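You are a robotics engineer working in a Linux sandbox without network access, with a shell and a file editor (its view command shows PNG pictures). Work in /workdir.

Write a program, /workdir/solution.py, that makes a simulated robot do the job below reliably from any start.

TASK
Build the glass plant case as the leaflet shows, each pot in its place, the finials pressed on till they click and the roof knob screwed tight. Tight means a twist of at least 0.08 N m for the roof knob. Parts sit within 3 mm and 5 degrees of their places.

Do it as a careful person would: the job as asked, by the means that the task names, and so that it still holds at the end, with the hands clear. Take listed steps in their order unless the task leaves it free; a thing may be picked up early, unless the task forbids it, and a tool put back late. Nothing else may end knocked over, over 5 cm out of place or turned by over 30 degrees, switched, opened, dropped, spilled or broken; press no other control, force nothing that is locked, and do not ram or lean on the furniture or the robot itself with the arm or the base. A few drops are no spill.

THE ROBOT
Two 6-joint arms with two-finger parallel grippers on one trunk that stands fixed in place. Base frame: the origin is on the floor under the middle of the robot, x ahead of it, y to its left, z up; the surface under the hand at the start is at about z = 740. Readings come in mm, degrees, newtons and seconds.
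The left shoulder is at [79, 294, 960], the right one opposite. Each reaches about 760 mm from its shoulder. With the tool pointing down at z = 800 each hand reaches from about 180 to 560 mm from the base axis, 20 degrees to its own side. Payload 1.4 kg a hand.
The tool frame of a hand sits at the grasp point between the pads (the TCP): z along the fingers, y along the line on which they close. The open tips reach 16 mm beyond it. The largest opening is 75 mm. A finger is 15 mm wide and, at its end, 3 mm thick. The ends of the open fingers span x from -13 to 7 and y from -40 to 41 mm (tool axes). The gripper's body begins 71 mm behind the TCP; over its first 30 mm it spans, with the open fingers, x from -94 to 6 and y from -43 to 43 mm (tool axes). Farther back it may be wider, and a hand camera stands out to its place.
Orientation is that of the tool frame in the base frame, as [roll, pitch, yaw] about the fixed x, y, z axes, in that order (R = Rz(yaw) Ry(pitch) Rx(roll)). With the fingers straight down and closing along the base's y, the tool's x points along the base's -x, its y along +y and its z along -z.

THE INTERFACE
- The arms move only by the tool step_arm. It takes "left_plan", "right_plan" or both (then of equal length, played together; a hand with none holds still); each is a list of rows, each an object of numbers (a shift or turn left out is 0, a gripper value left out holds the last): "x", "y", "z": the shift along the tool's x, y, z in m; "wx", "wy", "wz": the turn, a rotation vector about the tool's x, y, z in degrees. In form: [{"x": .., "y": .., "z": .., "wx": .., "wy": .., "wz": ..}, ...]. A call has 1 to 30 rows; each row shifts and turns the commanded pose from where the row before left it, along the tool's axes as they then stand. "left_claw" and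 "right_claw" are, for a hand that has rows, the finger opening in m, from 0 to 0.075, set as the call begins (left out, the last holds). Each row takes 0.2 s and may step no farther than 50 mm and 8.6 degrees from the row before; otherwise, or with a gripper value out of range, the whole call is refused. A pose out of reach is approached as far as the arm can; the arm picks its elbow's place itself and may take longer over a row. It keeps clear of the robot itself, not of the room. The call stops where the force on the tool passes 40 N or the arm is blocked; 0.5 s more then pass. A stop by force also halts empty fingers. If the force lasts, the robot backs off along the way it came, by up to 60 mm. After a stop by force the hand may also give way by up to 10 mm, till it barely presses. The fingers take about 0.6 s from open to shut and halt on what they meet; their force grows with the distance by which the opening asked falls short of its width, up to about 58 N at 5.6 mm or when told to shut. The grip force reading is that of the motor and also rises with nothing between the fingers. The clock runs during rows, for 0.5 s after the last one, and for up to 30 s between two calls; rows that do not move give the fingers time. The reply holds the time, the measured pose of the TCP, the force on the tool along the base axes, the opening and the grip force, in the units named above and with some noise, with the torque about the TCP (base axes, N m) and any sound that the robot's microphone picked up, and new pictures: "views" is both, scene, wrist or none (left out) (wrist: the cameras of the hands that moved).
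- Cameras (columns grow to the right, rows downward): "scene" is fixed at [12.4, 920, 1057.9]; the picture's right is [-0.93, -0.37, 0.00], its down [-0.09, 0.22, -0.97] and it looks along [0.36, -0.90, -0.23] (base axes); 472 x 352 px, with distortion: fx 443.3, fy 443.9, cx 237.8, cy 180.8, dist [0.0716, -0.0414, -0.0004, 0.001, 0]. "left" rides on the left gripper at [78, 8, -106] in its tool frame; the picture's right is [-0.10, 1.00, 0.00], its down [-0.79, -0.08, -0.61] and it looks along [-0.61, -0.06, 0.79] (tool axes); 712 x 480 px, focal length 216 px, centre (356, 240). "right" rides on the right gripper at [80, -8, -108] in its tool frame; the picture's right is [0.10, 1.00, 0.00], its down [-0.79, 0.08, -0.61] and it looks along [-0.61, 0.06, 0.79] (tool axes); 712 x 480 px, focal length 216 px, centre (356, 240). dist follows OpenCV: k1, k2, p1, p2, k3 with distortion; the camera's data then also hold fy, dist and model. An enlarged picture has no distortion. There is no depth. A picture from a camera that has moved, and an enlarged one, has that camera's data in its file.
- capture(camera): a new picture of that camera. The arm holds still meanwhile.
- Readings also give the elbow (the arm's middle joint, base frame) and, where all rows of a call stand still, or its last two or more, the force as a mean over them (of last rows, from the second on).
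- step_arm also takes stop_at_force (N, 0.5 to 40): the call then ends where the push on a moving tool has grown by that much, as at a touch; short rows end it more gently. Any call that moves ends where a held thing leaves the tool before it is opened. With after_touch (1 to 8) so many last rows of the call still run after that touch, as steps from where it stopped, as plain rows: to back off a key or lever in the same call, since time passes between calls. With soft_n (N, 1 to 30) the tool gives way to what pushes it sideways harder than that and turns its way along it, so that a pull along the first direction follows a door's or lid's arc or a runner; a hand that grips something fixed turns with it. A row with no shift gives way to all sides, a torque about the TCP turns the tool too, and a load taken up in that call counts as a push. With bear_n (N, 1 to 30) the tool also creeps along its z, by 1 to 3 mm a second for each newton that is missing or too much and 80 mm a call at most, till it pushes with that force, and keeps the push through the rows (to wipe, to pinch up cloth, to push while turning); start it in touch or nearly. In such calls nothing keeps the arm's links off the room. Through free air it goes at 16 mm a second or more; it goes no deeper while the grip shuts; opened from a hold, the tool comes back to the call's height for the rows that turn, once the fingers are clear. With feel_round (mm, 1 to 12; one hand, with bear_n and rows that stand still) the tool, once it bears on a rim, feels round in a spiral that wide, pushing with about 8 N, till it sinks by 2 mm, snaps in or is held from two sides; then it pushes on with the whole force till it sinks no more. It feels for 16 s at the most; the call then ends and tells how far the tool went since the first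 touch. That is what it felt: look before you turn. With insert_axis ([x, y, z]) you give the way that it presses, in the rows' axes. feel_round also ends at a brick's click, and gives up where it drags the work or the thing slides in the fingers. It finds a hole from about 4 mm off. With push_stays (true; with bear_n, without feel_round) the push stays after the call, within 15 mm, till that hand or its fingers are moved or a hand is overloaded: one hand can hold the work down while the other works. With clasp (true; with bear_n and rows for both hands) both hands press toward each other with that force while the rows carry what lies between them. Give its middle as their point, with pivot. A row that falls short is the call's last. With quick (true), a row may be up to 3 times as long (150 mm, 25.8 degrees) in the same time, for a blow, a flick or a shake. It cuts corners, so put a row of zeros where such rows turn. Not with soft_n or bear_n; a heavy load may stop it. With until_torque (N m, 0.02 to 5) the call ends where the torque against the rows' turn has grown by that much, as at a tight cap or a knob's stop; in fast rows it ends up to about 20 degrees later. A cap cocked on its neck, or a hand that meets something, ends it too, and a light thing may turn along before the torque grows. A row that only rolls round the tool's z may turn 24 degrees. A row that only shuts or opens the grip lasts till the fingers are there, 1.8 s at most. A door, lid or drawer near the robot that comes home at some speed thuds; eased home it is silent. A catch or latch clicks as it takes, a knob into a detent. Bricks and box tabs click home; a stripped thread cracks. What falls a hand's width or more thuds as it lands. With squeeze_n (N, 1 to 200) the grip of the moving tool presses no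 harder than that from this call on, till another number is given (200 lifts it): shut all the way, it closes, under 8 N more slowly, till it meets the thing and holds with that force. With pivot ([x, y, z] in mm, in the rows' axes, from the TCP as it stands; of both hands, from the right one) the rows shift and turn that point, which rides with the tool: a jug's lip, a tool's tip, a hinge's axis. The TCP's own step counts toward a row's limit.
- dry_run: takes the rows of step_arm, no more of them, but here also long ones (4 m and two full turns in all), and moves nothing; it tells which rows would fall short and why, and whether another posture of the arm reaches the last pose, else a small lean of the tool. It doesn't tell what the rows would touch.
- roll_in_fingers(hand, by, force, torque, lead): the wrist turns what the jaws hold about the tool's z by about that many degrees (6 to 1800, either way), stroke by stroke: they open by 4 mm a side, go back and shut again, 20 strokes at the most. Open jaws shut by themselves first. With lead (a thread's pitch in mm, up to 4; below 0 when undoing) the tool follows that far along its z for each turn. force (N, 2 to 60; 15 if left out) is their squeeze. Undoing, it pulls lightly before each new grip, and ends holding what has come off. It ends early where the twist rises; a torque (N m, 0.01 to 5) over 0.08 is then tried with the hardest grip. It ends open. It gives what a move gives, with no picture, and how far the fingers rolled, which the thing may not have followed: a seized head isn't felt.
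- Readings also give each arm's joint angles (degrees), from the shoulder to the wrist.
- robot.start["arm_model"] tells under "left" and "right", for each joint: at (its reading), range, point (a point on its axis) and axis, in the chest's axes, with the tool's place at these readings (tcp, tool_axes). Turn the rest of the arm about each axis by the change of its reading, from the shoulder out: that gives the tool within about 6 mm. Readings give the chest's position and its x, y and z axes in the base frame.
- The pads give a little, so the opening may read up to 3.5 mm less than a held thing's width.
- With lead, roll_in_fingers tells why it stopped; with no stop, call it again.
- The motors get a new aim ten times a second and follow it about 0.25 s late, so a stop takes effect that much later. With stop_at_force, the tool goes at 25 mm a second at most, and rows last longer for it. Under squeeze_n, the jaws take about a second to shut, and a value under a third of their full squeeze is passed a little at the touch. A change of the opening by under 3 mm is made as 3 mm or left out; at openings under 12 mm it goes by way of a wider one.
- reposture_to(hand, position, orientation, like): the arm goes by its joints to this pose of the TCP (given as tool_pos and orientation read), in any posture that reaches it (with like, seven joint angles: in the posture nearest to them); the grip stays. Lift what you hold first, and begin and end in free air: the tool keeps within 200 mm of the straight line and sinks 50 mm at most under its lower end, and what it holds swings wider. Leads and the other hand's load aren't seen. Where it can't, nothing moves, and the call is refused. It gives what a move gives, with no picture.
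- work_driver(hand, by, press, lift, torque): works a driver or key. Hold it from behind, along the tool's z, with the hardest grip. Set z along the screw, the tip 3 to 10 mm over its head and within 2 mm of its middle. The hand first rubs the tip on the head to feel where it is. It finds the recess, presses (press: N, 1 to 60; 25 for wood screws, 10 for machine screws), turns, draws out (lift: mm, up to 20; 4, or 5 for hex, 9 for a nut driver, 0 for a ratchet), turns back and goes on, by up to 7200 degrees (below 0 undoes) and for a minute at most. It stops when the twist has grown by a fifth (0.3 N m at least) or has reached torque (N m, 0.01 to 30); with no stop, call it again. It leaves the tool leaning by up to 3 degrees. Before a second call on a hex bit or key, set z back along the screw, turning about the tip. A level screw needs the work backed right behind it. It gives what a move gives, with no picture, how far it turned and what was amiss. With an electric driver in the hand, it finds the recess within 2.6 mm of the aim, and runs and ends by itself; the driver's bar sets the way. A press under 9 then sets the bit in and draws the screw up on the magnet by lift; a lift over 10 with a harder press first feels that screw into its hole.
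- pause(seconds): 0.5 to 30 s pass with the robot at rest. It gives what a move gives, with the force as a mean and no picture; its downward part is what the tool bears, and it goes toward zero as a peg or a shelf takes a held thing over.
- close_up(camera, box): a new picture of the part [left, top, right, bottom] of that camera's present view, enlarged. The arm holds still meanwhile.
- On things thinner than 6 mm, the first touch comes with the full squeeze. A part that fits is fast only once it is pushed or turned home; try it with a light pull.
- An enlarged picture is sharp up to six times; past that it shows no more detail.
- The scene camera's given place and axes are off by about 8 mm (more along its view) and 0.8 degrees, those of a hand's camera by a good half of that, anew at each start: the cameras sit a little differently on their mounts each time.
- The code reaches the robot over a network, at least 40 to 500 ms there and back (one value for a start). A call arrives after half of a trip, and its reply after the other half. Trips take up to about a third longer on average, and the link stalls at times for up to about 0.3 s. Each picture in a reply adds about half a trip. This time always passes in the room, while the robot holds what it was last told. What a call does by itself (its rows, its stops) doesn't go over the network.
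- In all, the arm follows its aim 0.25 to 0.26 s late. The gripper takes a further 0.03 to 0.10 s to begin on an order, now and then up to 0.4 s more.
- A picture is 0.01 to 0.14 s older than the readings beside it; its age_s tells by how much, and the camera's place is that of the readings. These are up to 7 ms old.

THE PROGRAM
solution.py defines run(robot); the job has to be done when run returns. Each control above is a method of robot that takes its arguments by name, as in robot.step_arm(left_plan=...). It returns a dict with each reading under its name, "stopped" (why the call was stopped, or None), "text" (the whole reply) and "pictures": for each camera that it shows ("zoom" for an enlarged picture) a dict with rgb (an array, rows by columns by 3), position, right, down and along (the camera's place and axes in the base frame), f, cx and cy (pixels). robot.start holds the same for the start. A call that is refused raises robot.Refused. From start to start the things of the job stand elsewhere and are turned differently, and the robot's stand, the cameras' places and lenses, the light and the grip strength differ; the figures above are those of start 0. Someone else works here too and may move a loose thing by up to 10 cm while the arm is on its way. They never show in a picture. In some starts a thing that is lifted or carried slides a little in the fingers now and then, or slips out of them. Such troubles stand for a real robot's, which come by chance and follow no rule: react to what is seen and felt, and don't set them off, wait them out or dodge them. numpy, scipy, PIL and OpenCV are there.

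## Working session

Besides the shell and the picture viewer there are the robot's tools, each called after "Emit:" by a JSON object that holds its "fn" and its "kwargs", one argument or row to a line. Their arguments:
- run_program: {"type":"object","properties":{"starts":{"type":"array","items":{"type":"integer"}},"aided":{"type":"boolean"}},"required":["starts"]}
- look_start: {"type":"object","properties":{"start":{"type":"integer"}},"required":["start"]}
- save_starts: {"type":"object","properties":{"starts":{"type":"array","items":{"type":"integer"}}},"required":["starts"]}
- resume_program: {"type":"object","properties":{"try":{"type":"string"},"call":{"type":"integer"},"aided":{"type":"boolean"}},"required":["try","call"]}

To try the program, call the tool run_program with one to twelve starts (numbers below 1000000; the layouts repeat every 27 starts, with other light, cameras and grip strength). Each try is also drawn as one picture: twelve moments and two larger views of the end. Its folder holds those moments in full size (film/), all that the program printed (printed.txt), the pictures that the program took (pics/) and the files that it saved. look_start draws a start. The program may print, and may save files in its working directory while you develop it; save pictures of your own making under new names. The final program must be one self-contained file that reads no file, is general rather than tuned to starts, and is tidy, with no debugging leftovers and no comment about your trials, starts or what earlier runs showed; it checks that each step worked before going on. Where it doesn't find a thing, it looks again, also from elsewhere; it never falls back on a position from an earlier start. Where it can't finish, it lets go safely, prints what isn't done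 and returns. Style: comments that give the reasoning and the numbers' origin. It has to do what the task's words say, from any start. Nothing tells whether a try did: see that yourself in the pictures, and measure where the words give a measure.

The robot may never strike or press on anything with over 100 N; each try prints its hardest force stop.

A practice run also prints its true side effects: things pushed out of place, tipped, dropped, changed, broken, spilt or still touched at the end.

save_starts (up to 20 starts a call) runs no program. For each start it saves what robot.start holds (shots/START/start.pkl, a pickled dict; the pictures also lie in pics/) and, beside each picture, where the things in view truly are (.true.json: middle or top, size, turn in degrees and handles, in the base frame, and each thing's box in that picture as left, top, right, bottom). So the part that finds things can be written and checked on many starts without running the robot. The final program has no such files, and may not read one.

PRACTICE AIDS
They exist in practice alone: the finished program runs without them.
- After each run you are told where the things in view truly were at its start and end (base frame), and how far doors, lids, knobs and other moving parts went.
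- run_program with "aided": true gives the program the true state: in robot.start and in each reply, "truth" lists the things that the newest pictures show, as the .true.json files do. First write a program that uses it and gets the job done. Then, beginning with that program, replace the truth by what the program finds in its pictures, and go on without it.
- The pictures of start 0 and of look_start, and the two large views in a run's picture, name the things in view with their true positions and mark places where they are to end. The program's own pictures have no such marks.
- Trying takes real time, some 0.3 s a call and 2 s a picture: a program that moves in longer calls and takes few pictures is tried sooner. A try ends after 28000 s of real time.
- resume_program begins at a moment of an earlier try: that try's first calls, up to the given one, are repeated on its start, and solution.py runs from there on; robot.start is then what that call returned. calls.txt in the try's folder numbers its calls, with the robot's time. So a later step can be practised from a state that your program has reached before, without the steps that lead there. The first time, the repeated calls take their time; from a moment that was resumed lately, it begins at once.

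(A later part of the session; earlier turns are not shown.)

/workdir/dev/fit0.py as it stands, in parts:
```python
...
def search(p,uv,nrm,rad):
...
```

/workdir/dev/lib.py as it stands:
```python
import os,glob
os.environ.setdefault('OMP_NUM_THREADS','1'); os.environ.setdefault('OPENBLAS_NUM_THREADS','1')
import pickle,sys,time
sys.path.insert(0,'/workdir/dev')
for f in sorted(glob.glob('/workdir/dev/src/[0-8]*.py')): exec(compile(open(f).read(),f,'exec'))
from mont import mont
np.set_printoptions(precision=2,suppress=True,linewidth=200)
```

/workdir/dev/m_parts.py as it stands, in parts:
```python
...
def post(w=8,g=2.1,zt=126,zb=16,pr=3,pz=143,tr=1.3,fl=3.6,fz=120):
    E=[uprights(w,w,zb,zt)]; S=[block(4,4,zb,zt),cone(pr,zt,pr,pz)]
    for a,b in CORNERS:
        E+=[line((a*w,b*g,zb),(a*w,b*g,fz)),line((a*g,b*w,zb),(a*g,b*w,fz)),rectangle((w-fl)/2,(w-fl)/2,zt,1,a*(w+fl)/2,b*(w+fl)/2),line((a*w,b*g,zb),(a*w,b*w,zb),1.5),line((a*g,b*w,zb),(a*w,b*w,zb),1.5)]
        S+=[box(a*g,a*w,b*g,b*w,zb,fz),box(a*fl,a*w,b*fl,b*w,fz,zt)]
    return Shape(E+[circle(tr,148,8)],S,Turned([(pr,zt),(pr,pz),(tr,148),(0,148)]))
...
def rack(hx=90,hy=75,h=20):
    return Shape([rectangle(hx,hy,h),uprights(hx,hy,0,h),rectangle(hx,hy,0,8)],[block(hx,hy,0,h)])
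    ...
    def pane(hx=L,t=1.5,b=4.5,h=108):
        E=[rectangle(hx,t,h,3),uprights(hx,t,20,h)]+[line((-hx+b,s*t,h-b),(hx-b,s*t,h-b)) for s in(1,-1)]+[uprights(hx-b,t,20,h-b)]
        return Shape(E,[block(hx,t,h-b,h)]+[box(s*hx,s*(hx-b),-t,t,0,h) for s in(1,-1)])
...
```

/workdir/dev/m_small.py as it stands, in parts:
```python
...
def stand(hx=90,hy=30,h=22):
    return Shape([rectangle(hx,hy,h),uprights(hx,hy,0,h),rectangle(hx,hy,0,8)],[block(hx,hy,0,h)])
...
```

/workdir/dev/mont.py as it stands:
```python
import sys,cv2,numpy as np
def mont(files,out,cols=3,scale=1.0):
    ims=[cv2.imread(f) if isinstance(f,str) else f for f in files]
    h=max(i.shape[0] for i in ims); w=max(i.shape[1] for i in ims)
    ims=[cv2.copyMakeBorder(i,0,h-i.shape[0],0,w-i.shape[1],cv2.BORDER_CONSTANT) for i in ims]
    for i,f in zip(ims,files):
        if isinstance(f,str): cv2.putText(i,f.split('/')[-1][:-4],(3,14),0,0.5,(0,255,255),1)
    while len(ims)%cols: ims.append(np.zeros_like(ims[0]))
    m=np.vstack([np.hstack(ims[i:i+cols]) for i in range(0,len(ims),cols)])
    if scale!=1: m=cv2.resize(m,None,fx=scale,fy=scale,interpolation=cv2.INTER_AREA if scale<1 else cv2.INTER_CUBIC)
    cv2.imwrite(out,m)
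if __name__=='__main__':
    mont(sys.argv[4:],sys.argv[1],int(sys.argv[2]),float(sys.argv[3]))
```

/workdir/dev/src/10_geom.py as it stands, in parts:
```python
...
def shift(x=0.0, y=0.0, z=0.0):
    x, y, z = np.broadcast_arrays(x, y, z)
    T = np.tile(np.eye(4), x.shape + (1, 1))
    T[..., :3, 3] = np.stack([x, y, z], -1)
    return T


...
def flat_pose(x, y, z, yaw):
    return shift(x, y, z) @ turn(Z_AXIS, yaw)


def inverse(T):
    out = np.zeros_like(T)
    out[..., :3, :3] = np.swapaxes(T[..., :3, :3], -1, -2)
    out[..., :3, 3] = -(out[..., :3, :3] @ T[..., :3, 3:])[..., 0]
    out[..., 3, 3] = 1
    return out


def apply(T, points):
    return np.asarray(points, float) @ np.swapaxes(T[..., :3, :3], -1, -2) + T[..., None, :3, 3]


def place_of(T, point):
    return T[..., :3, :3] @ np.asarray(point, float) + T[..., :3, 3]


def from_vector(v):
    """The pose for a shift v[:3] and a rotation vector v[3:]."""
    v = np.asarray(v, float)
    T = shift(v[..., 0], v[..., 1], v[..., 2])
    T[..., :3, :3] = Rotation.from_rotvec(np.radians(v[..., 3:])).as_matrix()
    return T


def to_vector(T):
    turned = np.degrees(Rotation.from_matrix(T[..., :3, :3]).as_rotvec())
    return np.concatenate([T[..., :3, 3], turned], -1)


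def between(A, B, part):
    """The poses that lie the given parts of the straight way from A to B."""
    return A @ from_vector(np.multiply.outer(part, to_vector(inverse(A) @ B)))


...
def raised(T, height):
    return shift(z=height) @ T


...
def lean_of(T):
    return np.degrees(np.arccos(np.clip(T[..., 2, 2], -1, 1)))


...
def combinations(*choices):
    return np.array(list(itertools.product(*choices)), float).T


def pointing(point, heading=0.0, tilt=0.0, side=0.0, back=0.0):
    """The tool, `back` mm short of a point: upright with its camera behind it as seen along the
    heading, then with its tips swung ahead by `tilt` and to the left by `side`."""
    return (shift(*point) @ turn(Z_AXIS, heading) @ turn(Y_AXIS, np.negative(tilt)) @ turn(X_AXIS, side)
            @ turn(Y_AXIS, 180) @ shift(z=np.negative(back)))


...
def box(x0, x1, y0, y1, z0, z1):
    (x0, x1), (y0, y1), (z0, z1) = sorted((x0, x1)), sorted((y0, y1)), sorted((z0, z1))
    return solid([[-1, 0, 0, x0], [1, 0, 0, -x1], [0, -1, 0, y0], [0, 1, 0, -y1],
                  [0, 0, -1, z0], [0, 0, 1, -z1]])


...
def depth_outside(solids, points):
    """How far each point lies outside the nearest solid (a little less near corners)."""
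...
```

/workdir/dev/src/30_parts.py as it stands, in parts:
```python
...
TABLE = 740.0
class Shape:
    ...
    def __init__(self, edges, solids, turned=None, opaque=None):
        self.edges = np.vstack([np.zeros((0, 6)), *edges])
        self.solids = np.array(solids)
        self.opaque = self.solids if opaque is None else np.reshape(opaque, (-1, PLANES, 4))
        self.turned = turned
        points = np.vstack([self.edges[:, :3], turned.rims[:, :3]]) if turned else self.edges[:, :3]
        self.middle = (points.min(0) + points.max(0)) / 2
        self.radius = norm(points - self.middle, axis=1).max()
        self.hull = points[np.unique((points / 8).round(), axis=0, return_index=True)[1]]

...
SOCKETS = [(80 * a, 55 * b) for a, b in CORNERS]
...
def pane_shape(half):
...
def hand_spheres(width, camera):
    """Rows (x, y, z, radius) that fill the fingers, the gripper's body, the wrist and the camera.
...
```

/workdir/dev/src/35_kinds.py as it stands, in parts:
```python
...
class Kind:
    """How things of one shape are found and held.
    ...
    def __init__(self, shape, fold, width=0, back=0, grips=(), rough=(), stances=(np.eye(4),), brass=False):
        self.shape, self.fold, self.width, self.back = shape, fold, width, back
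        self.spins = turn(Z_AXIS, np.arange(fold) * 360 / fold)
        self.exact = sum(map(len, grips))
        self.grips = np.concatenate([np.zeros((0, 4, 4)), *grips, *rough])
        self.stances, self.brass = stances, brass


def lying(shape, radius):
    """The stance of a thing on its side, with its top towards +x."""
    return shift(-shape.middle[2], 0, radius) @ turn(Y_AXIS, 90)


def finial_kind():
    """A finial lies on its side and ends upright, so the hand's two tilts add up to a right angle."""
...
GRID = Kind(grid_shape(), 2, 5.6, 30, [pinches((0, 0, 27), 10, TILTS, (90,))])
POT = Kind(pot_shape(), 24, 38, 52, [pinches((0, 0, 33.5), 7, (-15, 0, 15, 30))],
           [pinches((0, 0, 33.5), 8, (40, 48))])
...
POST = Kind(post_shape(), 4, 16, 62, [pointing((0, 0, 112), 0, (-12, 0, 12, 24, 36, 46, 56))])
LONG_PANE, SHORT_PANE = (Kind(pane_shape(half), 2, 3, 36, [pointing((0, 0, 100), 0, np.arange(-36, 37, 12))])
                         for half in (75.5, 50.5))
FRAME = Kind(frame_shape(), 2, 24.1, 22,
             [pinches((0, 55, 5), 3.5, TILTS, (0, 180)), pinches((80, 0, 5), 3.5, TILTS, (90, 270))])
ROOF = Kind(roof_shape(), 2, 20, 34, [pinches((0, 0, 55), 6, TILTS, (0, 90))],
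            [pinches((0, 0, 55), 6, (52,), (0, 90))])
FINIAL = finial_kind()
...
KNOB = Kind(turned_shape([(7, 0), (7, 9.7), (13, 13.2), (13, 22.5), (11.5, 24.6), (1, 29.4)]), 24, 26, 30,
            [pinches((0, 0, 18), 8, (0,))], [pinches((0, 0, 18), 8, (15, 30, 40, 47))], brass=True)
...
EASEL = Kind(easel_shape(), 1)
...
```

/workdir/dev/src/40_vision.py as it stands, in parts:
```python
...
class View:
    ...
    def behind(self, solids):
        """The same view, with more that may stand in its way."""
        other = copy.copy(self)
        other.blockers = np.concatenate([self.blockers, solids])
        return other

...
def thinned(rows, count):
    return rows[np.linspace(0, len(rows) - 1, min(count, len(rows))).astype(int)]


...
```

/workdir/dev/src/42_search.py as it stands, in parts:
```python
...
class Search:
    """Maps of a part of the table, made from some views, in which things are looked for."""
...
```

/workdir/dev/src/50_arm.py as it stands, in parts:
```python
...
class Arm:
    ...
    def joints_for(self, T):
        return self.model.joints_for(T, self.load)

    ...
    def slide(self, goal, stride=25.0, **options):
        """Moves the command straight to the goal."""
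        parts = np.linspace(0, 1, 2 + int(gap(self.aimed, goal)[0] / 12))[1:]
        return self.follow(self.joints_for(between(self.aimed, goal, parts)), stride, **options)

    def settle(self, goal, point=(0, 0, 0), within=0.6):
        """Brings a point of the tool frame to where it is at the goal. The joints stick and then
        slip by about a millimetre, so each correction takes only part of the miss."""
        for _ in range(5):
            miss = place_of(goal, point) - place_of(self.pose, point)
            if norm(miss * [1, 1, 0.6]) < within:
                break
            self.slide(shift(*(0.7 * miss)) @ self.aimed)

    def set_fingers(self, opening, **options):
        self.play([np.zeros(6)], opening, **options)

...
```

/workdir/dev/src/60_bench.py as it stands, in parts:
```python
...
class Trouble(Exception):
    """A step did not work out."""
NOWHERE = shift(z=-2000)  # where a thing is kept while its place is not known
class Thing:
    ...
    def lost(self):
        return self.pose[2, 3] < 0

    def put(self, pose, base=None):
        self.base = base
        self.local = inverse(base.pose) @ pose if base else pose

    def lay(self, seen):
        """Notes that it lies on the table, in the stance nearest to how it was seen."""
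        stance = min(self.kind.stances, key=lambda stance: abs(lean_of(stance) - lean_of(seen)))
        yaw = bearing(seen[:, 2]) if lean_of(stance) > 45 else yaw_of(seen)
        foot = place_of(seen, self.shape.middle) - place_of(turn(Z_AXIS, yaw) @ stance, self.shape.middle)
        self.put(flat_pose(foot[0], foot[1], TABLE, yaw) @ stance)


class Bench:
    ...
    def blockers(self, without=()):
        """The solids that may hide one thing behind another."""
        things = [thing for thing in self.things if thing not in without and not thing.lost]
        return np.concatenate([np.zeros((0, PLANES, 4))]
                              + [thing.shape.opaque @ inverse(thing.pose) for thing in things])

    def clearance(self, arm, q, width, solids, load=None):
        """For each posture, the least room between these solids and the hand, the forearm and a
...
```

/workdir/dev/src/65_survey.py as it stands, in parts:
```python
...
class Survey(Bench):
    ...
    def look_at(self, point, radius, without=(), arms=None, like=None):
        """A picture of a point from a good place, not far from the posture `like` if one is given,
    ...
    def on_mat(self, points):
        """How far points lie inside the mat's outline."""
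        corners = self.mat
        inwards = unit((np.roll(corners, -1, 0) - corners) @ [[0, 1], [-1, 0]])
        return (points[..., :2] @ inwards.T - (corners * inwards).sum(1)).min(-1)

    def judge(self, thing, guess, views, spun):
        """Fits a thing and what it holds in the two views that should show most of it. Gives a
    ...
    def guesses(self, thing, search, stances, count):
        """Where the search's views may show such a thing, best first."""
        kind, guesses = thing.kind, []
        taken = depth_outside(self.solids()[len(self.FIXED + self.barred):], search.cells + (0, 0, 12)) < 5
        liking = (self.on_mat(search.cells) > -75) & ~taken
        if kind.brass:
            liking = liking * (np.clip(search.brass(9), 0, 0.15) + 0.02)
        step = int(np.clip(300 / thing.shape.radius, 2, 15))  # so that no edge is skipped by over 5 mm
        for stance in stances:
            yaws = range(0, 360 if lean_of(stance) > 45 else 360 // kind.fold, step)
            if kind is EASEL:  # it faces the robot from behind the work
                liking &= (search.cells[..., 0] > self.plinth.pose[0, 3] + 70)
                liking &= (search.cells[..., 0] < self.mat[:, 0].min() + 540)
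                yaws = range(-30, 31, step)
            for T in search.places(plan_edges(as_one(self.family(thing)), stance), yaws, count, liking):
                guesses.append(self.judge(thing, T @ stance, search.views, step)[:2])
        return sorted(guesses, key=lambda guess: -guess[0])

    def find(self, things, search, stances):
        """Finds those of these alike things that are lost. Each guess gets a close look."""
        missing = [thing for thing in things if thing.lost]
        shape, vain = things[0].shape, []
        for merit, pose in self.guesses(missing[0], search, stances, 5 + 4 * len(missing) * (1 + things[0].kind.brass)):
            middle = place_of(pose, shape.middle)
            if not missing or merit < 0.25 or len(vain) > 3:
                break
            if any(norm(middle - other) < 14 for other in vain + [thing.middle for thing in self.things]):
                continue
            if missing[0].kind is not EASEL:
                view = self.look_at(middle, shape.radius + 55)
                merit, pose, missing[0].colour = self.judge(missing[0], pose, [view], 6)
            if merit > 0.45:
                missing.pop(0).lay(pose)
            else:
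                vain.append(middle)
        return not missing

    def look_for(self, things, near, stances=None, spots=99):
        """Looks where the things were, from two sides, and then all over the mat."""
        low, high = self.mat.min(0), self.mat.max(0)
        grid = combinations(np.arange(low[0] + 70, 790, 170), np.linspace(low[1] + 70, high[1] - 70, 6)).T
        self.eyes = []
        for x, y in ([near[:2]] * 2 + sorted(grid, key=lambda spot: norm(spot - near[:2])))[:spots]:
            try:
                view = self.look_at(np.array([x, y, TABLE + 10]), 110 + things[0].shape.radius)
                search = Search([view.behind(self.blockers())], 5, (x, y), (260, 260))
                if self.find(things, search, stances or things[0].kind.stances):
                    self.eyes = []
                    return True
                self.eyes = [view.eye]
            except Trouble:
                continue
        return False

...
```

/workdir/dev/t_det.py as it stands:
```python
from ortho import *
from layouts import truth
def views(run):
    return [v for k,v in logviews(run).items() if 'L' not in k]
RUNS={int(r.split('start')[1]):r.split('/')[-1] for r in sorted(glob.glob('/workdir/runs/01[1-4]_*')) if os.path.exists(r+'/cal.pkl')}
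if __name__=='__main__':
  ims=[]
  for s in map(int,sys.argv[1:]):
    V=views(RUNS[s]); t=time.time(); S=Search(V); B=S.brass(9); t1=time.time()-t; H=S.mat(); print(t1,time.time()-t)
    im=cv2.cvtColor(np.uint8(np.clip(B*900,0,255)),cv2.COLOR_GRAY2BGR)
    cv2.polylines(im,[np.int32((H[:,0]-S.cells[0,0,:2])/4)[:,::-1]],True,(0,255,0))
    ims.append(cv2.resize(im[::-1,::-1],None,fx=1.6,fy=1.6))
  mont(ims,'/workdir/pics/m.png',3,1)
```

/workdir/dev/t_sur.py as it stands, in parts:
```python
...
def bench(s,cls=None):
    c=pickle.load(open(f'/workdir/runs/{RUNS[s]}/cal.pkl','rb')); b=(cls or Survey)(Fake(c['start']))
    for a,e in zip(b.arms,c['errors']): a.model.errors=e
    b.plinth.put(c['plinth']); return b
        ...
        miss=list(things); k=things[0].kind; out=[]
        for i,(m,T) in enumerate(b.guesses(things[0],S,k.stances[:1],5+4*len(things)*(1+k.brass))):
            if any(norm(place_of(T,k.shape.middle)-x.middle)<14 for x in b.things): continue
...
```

```bash
cd /workdir && python3 dev/mont.py pics/m.png 4 0.8 pics/d{0,1,3,5,6,7,8,9,10,11,12,13,14,26}.png
```

```text
(no output)
```

View /workdir/pics/m.png

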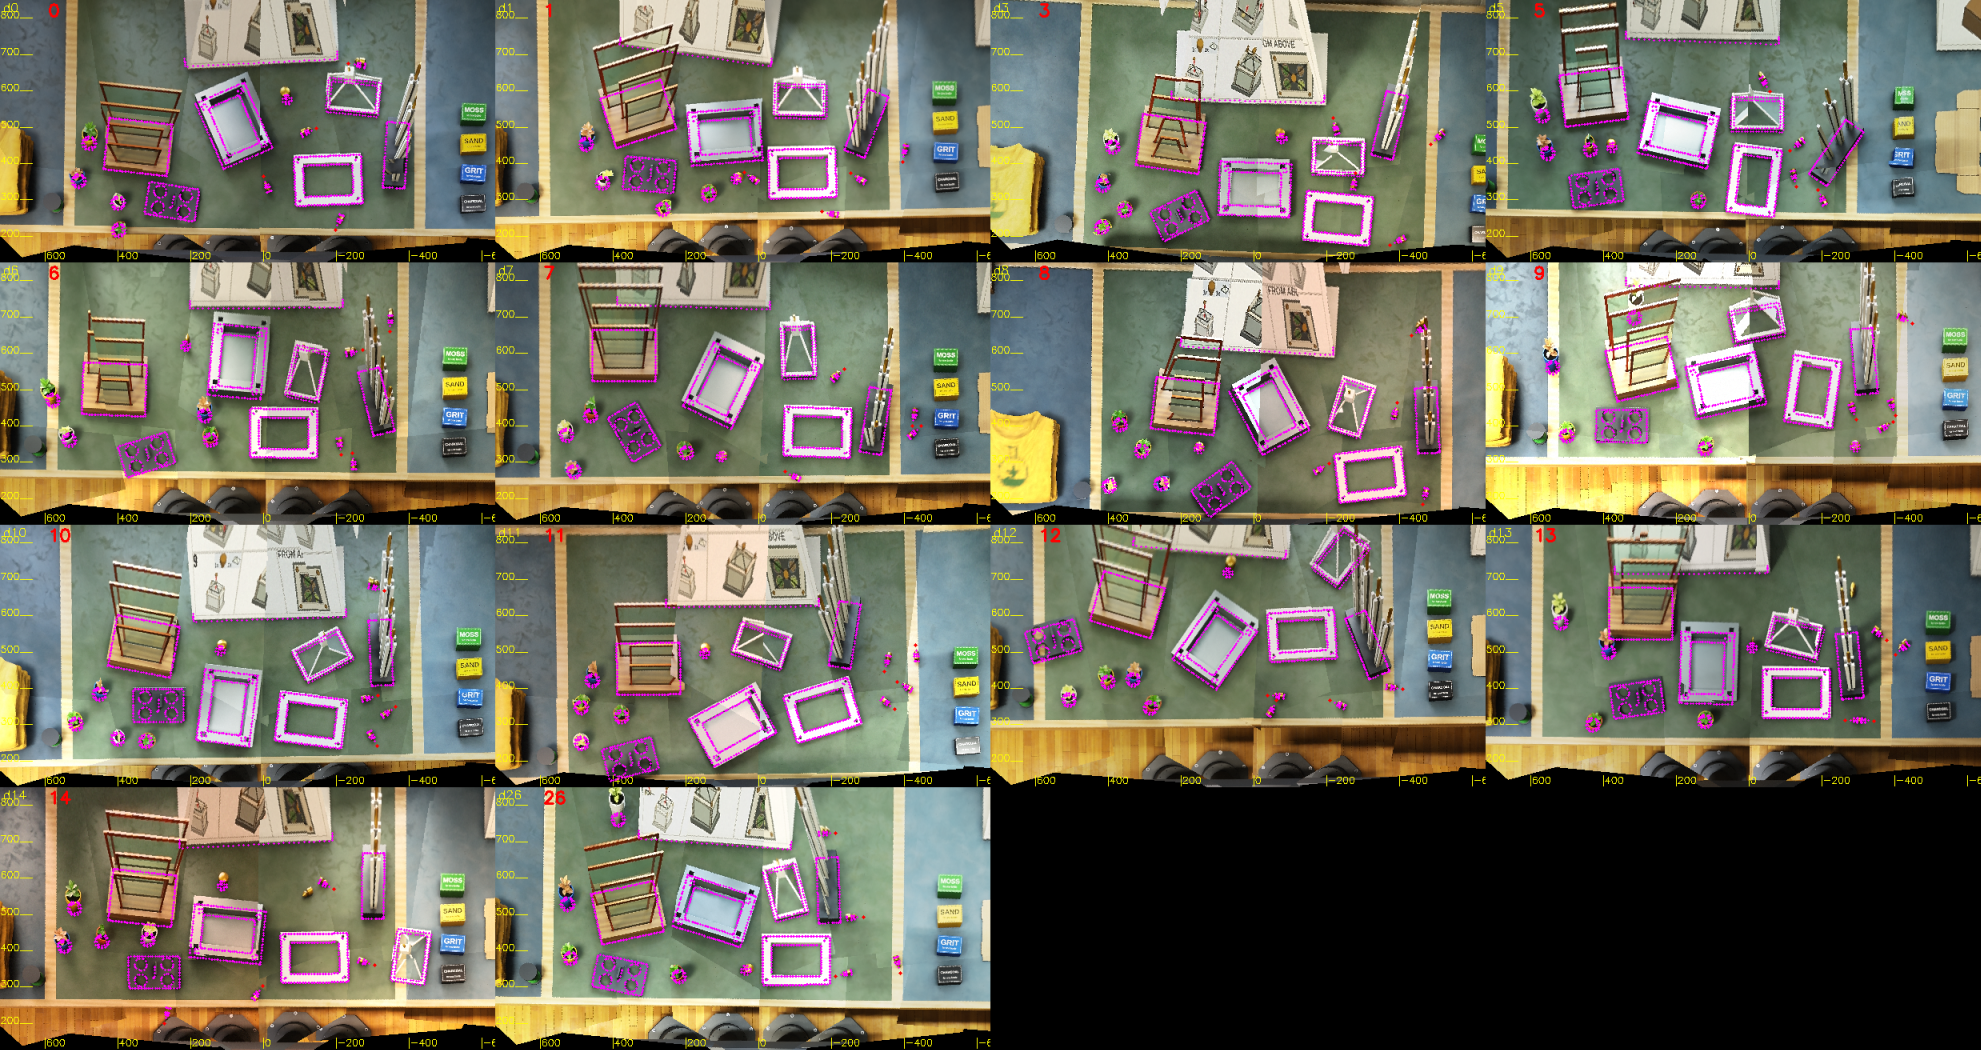

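```bash
cd /workdir && python3 - <<'EOF'
p='dev/src/30_parts.py'; s=open(p).read()
s=s.replace('''        self.middle = (points.min(0) + points.max(0)) / 2
''','''        low, high = points.min(0), points.max(0)
        self.middle = (low + high) / 2
        self.bounds = box(*np.transpose([low - 1, high + 1]).ravel())
        self.filling = combinations(*(np.linspace(a, b, 2 + int((b - a) / 20)) for a, b in zip(low, high))).T
''')
open(p,'w').write(s)
p='dev/src/35_kinds.py'; s=open(p).read()
s=s.replace('''        self.stances, self.brass = stances, brass
''','''        self.openings = width + np.where(np.arange(len(self.grips)) < self.exact, 14, 24)
        self.stances, self.brass = stances, brass
''')
open(p,'w').write(s)
p='dev/src/50_arm.py'; s=open(p).read()
i=s.index('    def settle(self'); j=s.index('    def set_fingers')
s=s[:i]+'''    def nudge(self, goal, point, share, down=0.0):
        """Changes the command by a share of what the tool lacks to the goal, turning about a point
        of the tool frame, and takes it `down` besides."""
        here = shift(*place_of(self.pose, point))
        miss = to_vector(inverse(here) @ goal @ inverse(self.pose) @ here)
        self.slide(raised(here @ from_vector(share * miss) @ inverse(here) @ self.aimed, -down))

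    def settle(self, goal, points=((0, 0, 0),), within=0.6):
        """Brings some points of the tool frame to where they are at the goal. The joints stick and
        then slip by about a millimetre, so each correction takes only part of the miss."""
        for _ in range(6):
            if norm((apply(goal, points) - apply(self.pose, points)) * [1, 1, 0.5], axis=1).max() < within:
                break
            self.nudge(goal, np.mean(points, 0), 0.7)

'''+s[j:]
open(p,'w').write(s)
p='dev/src/65_survey.py'; s=open(p).read()
old=s[s.index('    def find(self'):s.index('    def look_for(')]
new='''    def find(self, things, search, stances):
        """Finds those of these alike things that are lost. Each guess gets a close look."""
        missing = [thing for thing in things if thing.lost]
        kind, vain = things[0].kind, []
        for merit, pose, _ in self.guesses(missing[0], search, stances, 5 + len(missing) * (8 if kind.brass else 3)):
            middle, colour = place_of(pose, kind.shape.middle), None
            if not missing or merit < 0.3 or len(vain) > 3:
                break
            if any(norm(middle - other) < 14 for other in vain + [thing.middle for thing in self.things]):
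                continue
            if kind is not EASEL:
                view = self.look_at(middle, kind.shape.radius + 55).behind(self.blockers())
                closer = Search([view], 4, middle[:2], [kind.shape.radius + 30] * 2)
                merit, pose, colour = self.guesses(missing[0], closer, stances, 4)[0]
            if merit > 0.45:
                missing[0].colour = colour
                missing.pop(0).lay(pose)
            else:
                vain.append(middle)
        return not missing

'''
s=s.replace(old,new)
s=s.replace('''        kind, guesses = thing.kind, []
''','''        kind, guesses = thing.kind, [(0.0, NOWHERE, None)]
''')
s=s.replace("guesses.append(self.judge(thing, T @ stance, search.views, step)[:2])","guesses.append(self.judge(thing, T @ stance, search.views, step))")
open(p,'w').write(s)
p='dev/t_sur.py'; s=open(p).read()
s=s.replace("(m,T) in","(m,T,_) in"); open(p,'w').write(s)
EOF
cat > dev/src/70_plan.py <<'EOF'


# ---------------------------------------------------------------------------------------------
# Planning: which hand takes a part in which way, and where the plinth has to stand for that
# ---------------------------------------------------------------------------------------------

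LIFT = 26  # a part is lifted straight by this much: the holders' holes are 17 mm deep
DETOUR = 0.9  # the cost of putting a part down on the way; an easy hold costs about 0.3


class Seat:
    """A place for a part, on the table or in a `base`. The part may first touch what guides it
    `entry` mm above that place."""

    def __init__(self, local, base=None, entry=0.0):
        self.local, self.base, self.entry = local, base, entry

    @property
    def pose(self):
        return self.base.pose @ self.local if self.base else self.local


class Leg:
    """One carry: the arm, its pose in the part's frame, its opening, and the seat with the spin
    about z at which the part arrives there."""

    def __init__(self, arm, grip, opening, seat, spin):
        self.arm, self.grip, self.opening, self.seat, self.spin = arm, grip, opening, seat, spin


class Planner(Survey):
    def __init__(self, robot):
        super().__init__(robot)
        plinth = self.plinth
        self.kept_clear = []  # solids over the ways of the plinth and the rack
        self.sockets = [Seat(shift(x, y, 7), plinth, 17) for x, y in SOCKETS]
        # A pane has to pass the posts' pins, which end 131 mm above the plinth's top.
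        self.grooves = {LONG_PANE: [Seat(shift(0, y, 24), plinth, 131) for y in (55, -55)],
                        SHORT_PANE: [Seat(flat_pose(x, 0, 24, 90), plinth, 131) for x in (80, -80)]}
        self.pins = [Seat(shift(x, y, 144), plinth, 11) for x, y in SOCKETS]
        self.seats = {GRID: Seat(shift(z=6), plinth, 18), FRAME: Seat(shift(z=134), plinth, 21),
                      ROOF: Seat(shift(z=138), plinth, 29), KNOB: Seat(shift(z=199), plinth, 10)}
        slots = [Seat(pane.local, self.rack, 17) for pane in self.panes]
        self.holes = {POST: [Seat(post.local, self.stand, 17) for post in self.posts] + self.sockets,
                      SHORT_PANE: slots[:2], LONG_PANE: slots[2:]}

    def ease(self, kind, poses, rise, solids=None):
        """Costs [pose, arm, spin, grip] of holding a thing at these poses: for joints near their
        limits, a leaning hand and, if solids are given, little room."""
        poses = np.reshape(poses, (-1, 4, 4))
        spins = kind.spins if lean_of(poses[0]) < 45 else kind.spins[:1]
        tools = poses[:, None, None] @ spins[:, None] @ kind.grips
        path = np.array([tools, tools @ shift(z=-kind.back), raised(tools, rise)])
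        costs = []
        for arm in self.arms:
            q = arm.joints_for(path)
            slack = arm.kin.slack(q).min(0)
            cost = np.where(slack > 1.5, np.exp(-np.abs(slack) / 7), np.inf) + ((180 - lean_of(tools)) / 90) ** 2
            cost[..., kind.exact:] += 0.15
            for opening in np.unique(kind.openings) if solids is not None else ():
                some = np.isfinite(cost) & (kind.openings == opening)
                if some.any():
                    room = self.clearance(arm, q[:, some], opening, solids).reshape(3, -1).min(0)
                    cost[some] += np.where(room > -1, 0.7 * np.exp(-np.abs(room + 1) / 3), np.inf)
            costs.append(cost)
        return np.stack(costs, 1)

    def is_free(self, seat):
        return all(norm(thing.pose[:3, 3] - seat.pose[:3, 3]) > 5 for thing in self.things)

    def ground(self, without=()):
        """The things on the table as plain boxes."""
        return [thing.shape.bounds @ inverse(thing.pose) for thing in self.things
                if not (thing in without or thing.base or thing.lost)]

    def spots(self, thing):
        """Free seats where a part may be put down and taken anew."""
        if thing.kind in self.holes:
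            return [seat for seat in self.holes[thing.kind] if self.is_free(seat)]
        x, y, yaw = np.random.default_rng(0).uniform((230, -480, 0), (580, 560, 360), (2500, 3)).T
        poses = flat_pose(x, y, TABLE, yaw) @ thing.kind.stances[0]
        points = apply(poses, thing.shape.filling)
        points[..., 2] = TABLE + 5
        room = depth_outside(np.array(self.ground([thing]) + self.kept_clear), points)
        free = (np.minimum(room - 8, self.on_mat(points)).min(1) > 8) & (norm(poses[:, :2, 3] - thing.pose[:2, 3], axis=1) > 15)
        return [Seat(pose) for pose in poses[free][:160]]

    def plan(self, thing, seat, detour=DETOUR):
        """The next leg towards the seat: straight there, or to a spot where it can be taken in a
        better way or by the other hand. Without a seat, just to any free spot."""
        kind, solids = thing.kind, self.solids([thing])
        here = self.ease(kind, thing.pose, LIFT, solids)[0]
        start, best = here.min(1), (np.inf,)
        if seat:
            there = self.ease(kind, seat.pose, seat.entry + 12, solids)[0]
            there[..., kind.exact:] = np.inf
            end = there.min(1)
            best = ((start + end).min(), seat, there)

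        def by_way_of(costs):
            held = costs.min(-2)
            onward = (held + end).min((-2, -1)) if seat else held.min((-2, -1))
            # Where no single stop will do, one that gets the part into easy reach is a step ahead.
            return (start + held).min((-2, -1)) + np.minimum(onward, held.min((-2, -1)) + 6) + detour

        if not seat or best[0] > start.min() + end.min() + detour:
            spots = self.spots(thing)
            order = np.argsort(by_way_of(self.ease(kind, [spot.pose for spot in spots], LIFT))) if spots else []
            for count, index in enumerate(order[:50]):
                costs = self.ease(kind, spots[index].pose, LIFT, solids)[0]
                best = min(best, (by_way_of(costs), spots[index], costs), key=lambda way: way[0])
                if count >= 8 and best[0] < 5:
                    break
        if not np.isfinite(best[0]):
            raise Trouble("no hand can carry the %s" % thing.name)
        _, seat, there = best
        arm, grip = np.unravel_index((start + there.min(1)).argmin(), start.shape)
        first, last = kind.spins[here[arm, :, grip].argmin()], kind.spins[there[arm, :, grip].argmin()]
        return Leg(self.arms[arm], first @ kind.grips[grip], kind.openings[grip], seat, last @ inverse(first))

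    def hardest(self, kind, seats):
        """Of the free seats the one that is hardest to reach: it goes first, while there is room."""
        seats = [seat for seat in seats if self.is_free(seat)]
        costs = self.ease(kind, [seat.pose for seat in seats], seats[0].entry + 12)
        arm = self.ease(kind, [thing.pose for thing in self.things if thing.kind is kind and thing.base is not self.plinth],
                        LIFT).min((0, 2, 3)).argmin()
        return seats[costs[:, arm, :, :kind.exact].min((1, 2)).argmax()]

    def rack_pull(self):
        """How far the rack has to come towards the robot. The wrist lies in the plane of a pane that
        the hand grips, so no lean of the hand helps with one that is out of reach."""
        pulls = np.arange(0, 200, 8)
        costs = self.ease(LONG_PANE, self.rack.pose @ shift(y=-pulls) @ shift(0, 54, 5), LIFT).min((1, 2, 3))
        return pulls[np.argmin(np.maximum(costs, 0.25) + pulls / 500)]

    def swept(self, thing, goal):
        return list(thing.shape.bounds @ inverse(between(thing.pose, goal, np.linspace(0, 1, 8))))

    def in_the_way(self, thing, goal, room=10):
        solids = np.array(self.swept(thing, goal))
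        others = [other for other in self.things if not (other is thing or other.base or other.lost)]
        return [other for other in others
                if depth_outside(solids, apply(other.pose, other.shape.filling) * [1, 1, 0] + [0, 0, TABLE + 5]).min() < room]

    def site_costs(self, sites):
        """How hard the building is with the plinth at each of these poses."""
        total = np.zeros(len(sites))
        jobs = [(POST, self.sockets), *self.grooves.items(), (FINIAL, self.pins)]
        for kind, seats in jobs + [(kind, [self.seats[kind]]) for kind in (FRAME, ROOF, KNOB)]:
            # Panes can't be handed over, and posts only by way of a socket.
            holder = {POST: self.stand, LONG_PANE: self.rack, SHORT_PANE: self.rack}.get(kind)
            extra = np.zeros(2)
            if holder:
                extra[np.argmax([norm(holder.middle[:2] - arm.kin.base) for arm in self.arms])] = 1 if kind is POST else 9
            for seat in seats:
                costs = self.ease(kind.sparse, sites @ seat.local, seat.entry + 12).min((2, 3))
                total += np.minimum((costs + extra).min(1), 9)
        return total
EOF
python3 - <<'EOF'
p='/workdir/dev/src/35_kinds.py'; s=open(p).read()
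s=s.replace('''        self.stances, self.brass = stances, brass
''','''        self.stances, self.brass = stances, brass

    @property
    def sparse(self):
        """The same with fewer ways to hold it, for quick estimates."""
        other = copy.copy(self)
        other.spins, other.grips = thinned(self.spins, 12), self.grips[:self.exact]
        return other
''')
open(p,'w').write(s)
EOF
cat > dev/t_site.py <<'EOF'
from t_sur import *
b=bench(3,Planner); b.rack.put(flat_pose(450,330,740,-90)); b.stand.put(flat_pose(500,-330,740,-90))
xs=np.arange(460,279,-30); ys=np.arange(240,-41,-35)
for yaw in (90,60,45,30,0,-30,-60):
    t=time.time(); x,y=combinations(xs,ys); c=b.site_costs(flat_pose(x,y,740,yaw)).reshape(len(xs),-1)
    print('yaw',yaw,'y',ys,round(time.time()-t,1))
    for xx,r in zip(xs,c): print(xx,' '.join('%5.1f'%v for v in r))
EOF
cd dev && python3 t_site.py
```

```text
yaw 90 y [240 205 170 135 100  65  30  -5 -40] 0.7
460  14.9  22.3  21.6  13.1  12.7  12.0  20.6  20.8  28.9
430  13.7   4.9   4.5   4.3  11.7  11.5  11.6  20.6  28.8
400   5.2   4.2   3.9   3.2   3.0  11.2  11.3  11.5  20.3
370   4.2   3.8   3.2   2.7   2.6   2.6  11.0   2.9  11.1
340   3.9   3.6   2.7   2.4   2.3   2.3   2.4   2.3   2.7
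310   3.8   2.9   2.6   2.3   2.1   2.2   2.2   2.0   2.2
280   3.7   2.8   2.4   2.2   2.1   2.0   2.0   1.9   1.9
yaw 60 y [240 205 170 135 100  65  30  -5 -40] 0.6
460   5.3  22.0  21.6  21.1  29.2  29.2  29.1  29.0  29.0
430   4.8   5.2  12.4  12.5  29.0  28.8  28.9  20.7  20.7
400   4.5   4.2  12.0  12.0  12.0  20.3  20.3  20.2  11.7
370   4.4   3.3  11.7  11.6  11.5  11.6  19.9  11.6  11.1
340   3.6   3.2   3.3  11.4  11.3  11.3  11.4  11.1  10.9
310   3.2   3.2   3.2   3.0   2.8   2.6   2.6   2.3   2.1
280   3.3   3.2   3.0   2.7   2.5   2.3   2.1   1.9   1.9
yaw 45 y [240 205 170 135 100  65  30  -5 -40] 0.6
460   5.1  13.3  13.1  12.2  20.6  20.5  20.8  28.9  28.9
430   4.6   4.5   3.5  12.0  20.3  20.3  20.6  28.9  28.7
400   4.3   3.7   3.1   3.2  11.9  20.1  20.4  28.6  20.2
370   3.8   3.1   2.8   2.9   3.4  11.6  20.1  20.0  19.8
340   3.5   2.8   2.7   2.8   3.2  11.4  11.5  11.5  11.4
310   3.5   2.7   2.7   2.7   3.0  11.2  11.3  11.1  11.0
280   3.6   2.9   2.7   2.7   2.9  11.1  11.0  10.8  10.7
yaw 30 y [240 205 170 135 100  65  30  -5 -40] 0.7
460   5.3  13.4  12.6  12.4  11.9  11.8  20.3  20.5  29.2
430   4.7   4.3   4.1   3.4  11.6  11.5  20.1  20.1  20.2
400   4.5   3.8   3.4   2.9   2.9  11.4  11.8  20.0  11.7
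370   3.7   3.5   2.7   2.6   2.6   2.8  11.6  11.6  11.4
340   3.6   3.3   2.6   2.4   2.4   2.6   3.1  11.1  11.2
310   3.6   2.9   2.5   2.4   2.3   2.5   3.0  11.0  11.1
280   3.5   2.8   2.5   2.4   2.3   2.5  10.9  10.9  11.1
yaw 0 y [240 205 170 135 100  65  30  -5 -40] 0.6
460  14.9  22.3  21.4  21.3  21.3  20.5  20.4  29.1  28.9
430  13.9  13.2   4.8   4.4  12.0  11.6  11.6  11.9  28.8
400  13.0   4.4   3.9   3.2   3.0  11.3  11.4  11.8  20.3
370   4.5   3.9   3.0   2.8   2.6   2.8  11.1   2.9   3.0
340   4.0   3.4   2.7   2.5   2.3   2.4   2.6   2.3   2.2
310   4.0   2.9   2.5   2.2   2.2   2.2   2.2   2.1   2.0
280   3.5   2.9   2.4   2.1   2.1   2.0   2.0   1.9   1.9
yaw -30 y [240 205 170 135 100  65  30  -5 -40] 0.7
460   5.9  21.8  21.4  20.9  21.1  29.0  29.1  28.9  28.9
430   5.1  12.9  12.3  12.4  20.5  20.6  20.5  20.4  20.2
400   4.7   3.9  11.9  11.8  11.8  20.2  20.1  20.0  11.6
370   3.4   3.6  11.6  11.5  11.5  11.6  19.8  11.5  11.1
340   3.3   3.2  11.6  11.4  11.3  11.2  11.3  11.0  10.8
310   3.3   3.2   3.3  11.3  11.1   2.9   2.8   2.6  10.6
280   3.5   3.4   3.2   2.9   2.6   2.4   2.2   2.0   2.0
yaw -60 y [240 205 170 135 100  65  30  -5 -40] 0.7
460   5.5  12.9  12.7  12.2  12.0  20.4  20.3  20.3  20.4
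430   4.3   4.3   4.1   3.7  11.5  12.0  20.1  20.0  20.0
400   4.0   3.8   3.1   3.0   2.9  11.5  19.9  19.9  11.5
370   3.8   3.6   2.8   2.6   2.6   2.9  19.7  11.3  11.2
340   3.6   3.4   2.7   2.5   2.4   2.7  11.3  11.1  11.1
310   3.6   3.0   2.6   2.4   2.4   2.6  11.0  10.9  11.0
280   3.6   2.9   2.6   2.4   2.4   2.6  10.9  10.8  10.9
```

```bash
cd /workdir && python3 - <<'EOF'
p='/workdir/dev/src/35_kinds.py'; s=open(p).read()
old=s[s.index('LONG_PANE, SHORT_PANE ='):s.index('FRAME = Kind')]
s=s.replace(old,'''# A pane is held deep, since the arm can't point down far out when it is high up.
LONG_PANE, SHORT_PANE = (Kind(pane_shape(half), 2, 3, 62, [pointing((0, 0, 74), 0, np.arange(-12, 49, 12))])
                         for half in (75.5, 50.5))
''')
open(p,'w').write(s)
EOF
cd dev && cat > t_self.py <<'EOF'
from lib import *
for n in 'PLINTH GRID POT POST LONG_PANE FRAME ROOF FINIAL KNOB'.split():
    k=globals()[n]; out=[]
    for g,o in zip(k.grips,k.openings):
        S=hand_spheres(round(o),(79,8,-107)); r=(depth_outside(k.shape.solids,apply(g,S[:,:3]))-S[:,3]).min()
        r2=(depth_outside(k.shape.solids,apply(g@shift(z=-k.back),S[:,:3]))-S[:,3]).min()
        out.append('%.0f/%.0f'%(r,r2))
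    print(n,*out[:24])
EOF
python3 t_self.py; python3 t_site.py
```

```text
PLINTH 4/9 4/10 4/9 2/7 -4/9 -3/10 1/9 4/7 4/9 4/10 4/9 4/7 1/9 4/10 4/9 4/7 4/9 4/10 4/9 4/7 4/9 4/10 4/9 4/7
GRID 3/7 3/10 3/11 3/10 3/7 3/7
POT 8/13 8/12 8/12 8/17 12/26 12/28
POST 5/12 5/12 5/12 5/12 5/18 5/21 5/27
LONG_PANE 2/10 3/12 4/10 4/7 4/7 4/6
FRAME 5/10 6/12 6/13 6/13 6/11 6/8 5/10 6/12 6/13 6/13 6/11 6/8 2/10 6/12 6/13 6/13 6/11 6/8 2/10 6/12 6/13 6/13 6/11 6/8
ROOF 6/14 6/14 6/14 6/14 6/14 6/14 5/14 5/14 5/14 5/14 5/14 5/14 11/15 8/15
FINIAL 2/7 2/9 2/8 2/6 2/6 2/6 4/8 4/9 4/11 4/15 2/8 3/10 5/9 5/9 2/8 3/10 5/9 5/9 2/5 2/12 2/13 2/11 2/5 2/12
KNOB 1/17 1/16 2/15 2/16 1/16
yaw 90 y [240 205 170 135 100  65  30  -5 -40] 0.6
460  14.6  22.1  13.2  12.8  12.6  11.8  11.7  11.8  28.8
430   5.2   4.6   4.3   4.2  11.6  11.4  11.3  11.3  11.4
400   4.6   3.8   3.7   3.1   2.8  11.1  11.1  11.1   2.7
370   3.6   3.5   2.9   2.6   2.4   2.5  10.9   2.7   2.3
340   3.4   3.3   2.5   2.3   2.2   2.1   2.3   2.2   2.1
310   3.4   2.5   2.4   2.1   1.9   2.0   2.1   1.9   1.9
280   3.2   2.5   2.2   2.0   1.9   1.9   1.8   1.7   1.8
yaw 60 y [240 205 170 135 100  65  30  -5 -40] 0.6
460   5.2  13.7  21.4  20.7  20.7  20.8  29.0  28.9  28.9
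430   4.6   4.9  12.2  12.2  20.3  20.2  20.3  20.3  20.5
400   4.3   3.8   3.4  11.7  11.6  19.9  19.9  20.0  11.6
370   4.1   2.8   2.9   3.0  11.2  11.3  19.7  11.4  11.0
340   3.3   2.7   2.6   2.6   2.5   2.6   3.0   2.7   2.6
310   2.8   2.7   2.5   2.3   2.2   2.2   2.3   2.1   2.0
280   2.8   2.6   2.4   2.2   2.0   1.9   1.9   1.8   1.8
yaw 45 y [240 205 170 135 100  65  30  -5 -40] 0.6
460   4.9  13.1  13.0  12.0  20.5  20.3  20.5  28.9  28.9
430   4.4   4.4   3.4  11.8  12.2  20.1  20.1  20.6  28.7
400   4.1   3.6   3.0   3.0   3.6  19.8  20.0  20.1  20.1
370   3.6   3.0   2.6   2.6   2.8  11.4  19.7  11.4  11.3
340   3.3   2.6   2.5   2.3   2.5   2.9  11.1  11.1  10.8
310   3.3   2.5   2.3   2.2   2.3   2.5  11.0  10.8  10.7
280   3.3   2.5   2.3   2.2   2.2   2.2   2.3   2.4  10.5
yaw 30 y [240 205 170 135 100  65  30  -5 -40] 0.6
460   5.1  13.3  12.5  12.2  11.7  11.6  20.2  20.2  20.4
430   4.6   4.1   3.9   3.2  11.4  11.4  11.7  20.1  20.1
400   4.3   3.6   3.2   2.7   2.7  11.2  11.4  19.9  11.6
370   3.5   3.4   2.5   2.4   2.5   2.7  11.3  11.4  11.2
340   3.4   3.2   2.4   2.3   2.2   2.4   2.8  10.9  10.9
310   3.4   2.8   2.3   2.2   2.1   2.2   2.5  10.8  10.7
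280   3.3   2.6   2.3   2.1   2.0   2.0   2.2  10.6  10.7
yaw 0 y [240 205 170 135 100  65  30  -5 -40] 0.5
460  14.7  22.2  21.3  21.2  13.2  20.4  20.3  20.3  20.2
430  13.6  13.0   4.4   4.2  11.9  11.5  11.3  11.3  20.0
400   4.5   4.0   3.7   3.1   3.0  11.2  11.1  11.2   2.8
370   3.9   3.5   2.9   2.7   2.5   2.6  10.9   2.7   2.3
340   3.5   3.1   2.5   2.3   2.2   2.2   2.5   2.2   2.0
310   3.5   2.6   2.3   2.1   2.0   2.0   2.1   2.0   1.9
280   2.9   2.6   2.2   2.0   1.9   1.9   1.8   1.7   1.7
yaw -30 y [240 205 170 135 100  65  30  -5 -40] 0.6
460   5.6  21.6  21.2  20.6  20.6  20.4  20.5  20.5  20.7
430   5.0   4.8  12.1  12.1  20.1  20.1  20.0  20.0  20.1
400   4.5   3.4  11.7  11.6  11.5  19.9  19.9  19.7  11.4
370   3.1   3.0   3.0  11.3  11.2  11.3  19.6  11.3  11.0
340   2.9   2.6   2.7   2.8  11.0  11.0  11.2  10.9  10.7
310   2.8   2.6   2.5   2.4   2.3   2.4   2.6   2.3   2.2
280   2.9   2.7   2.4   2.2   2.0   2.0   2.1   1.9   1.8
yaw -60 y [240 205 170 135 100  65  30  -5 -40] 0.6
460   5.4  12.8  12.6  11.8  11.8  20.2  20.2  20.2  20.1
430   4.2   4.1   4.0   3.4  11.4  11.6  20.0  20.0  19.9
400   3.8   3.6   3.0   2.9   2.8  11.3  19.8  19.8  11.4
370   3.6   3.4   2.6   2.5   2.5   2.8  19.6  11.2  10.9
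340   3.4   3.3   2.5   2.3   2.3   2.6  11.1  10.9  10.8
310   3.4   2.8   2.5   2.2   2.2   2.3  10.9  10.7  10.7
280   3.4   2.7   2.3   2.1   2.0   2.1   2.5  10.6  10.6
```

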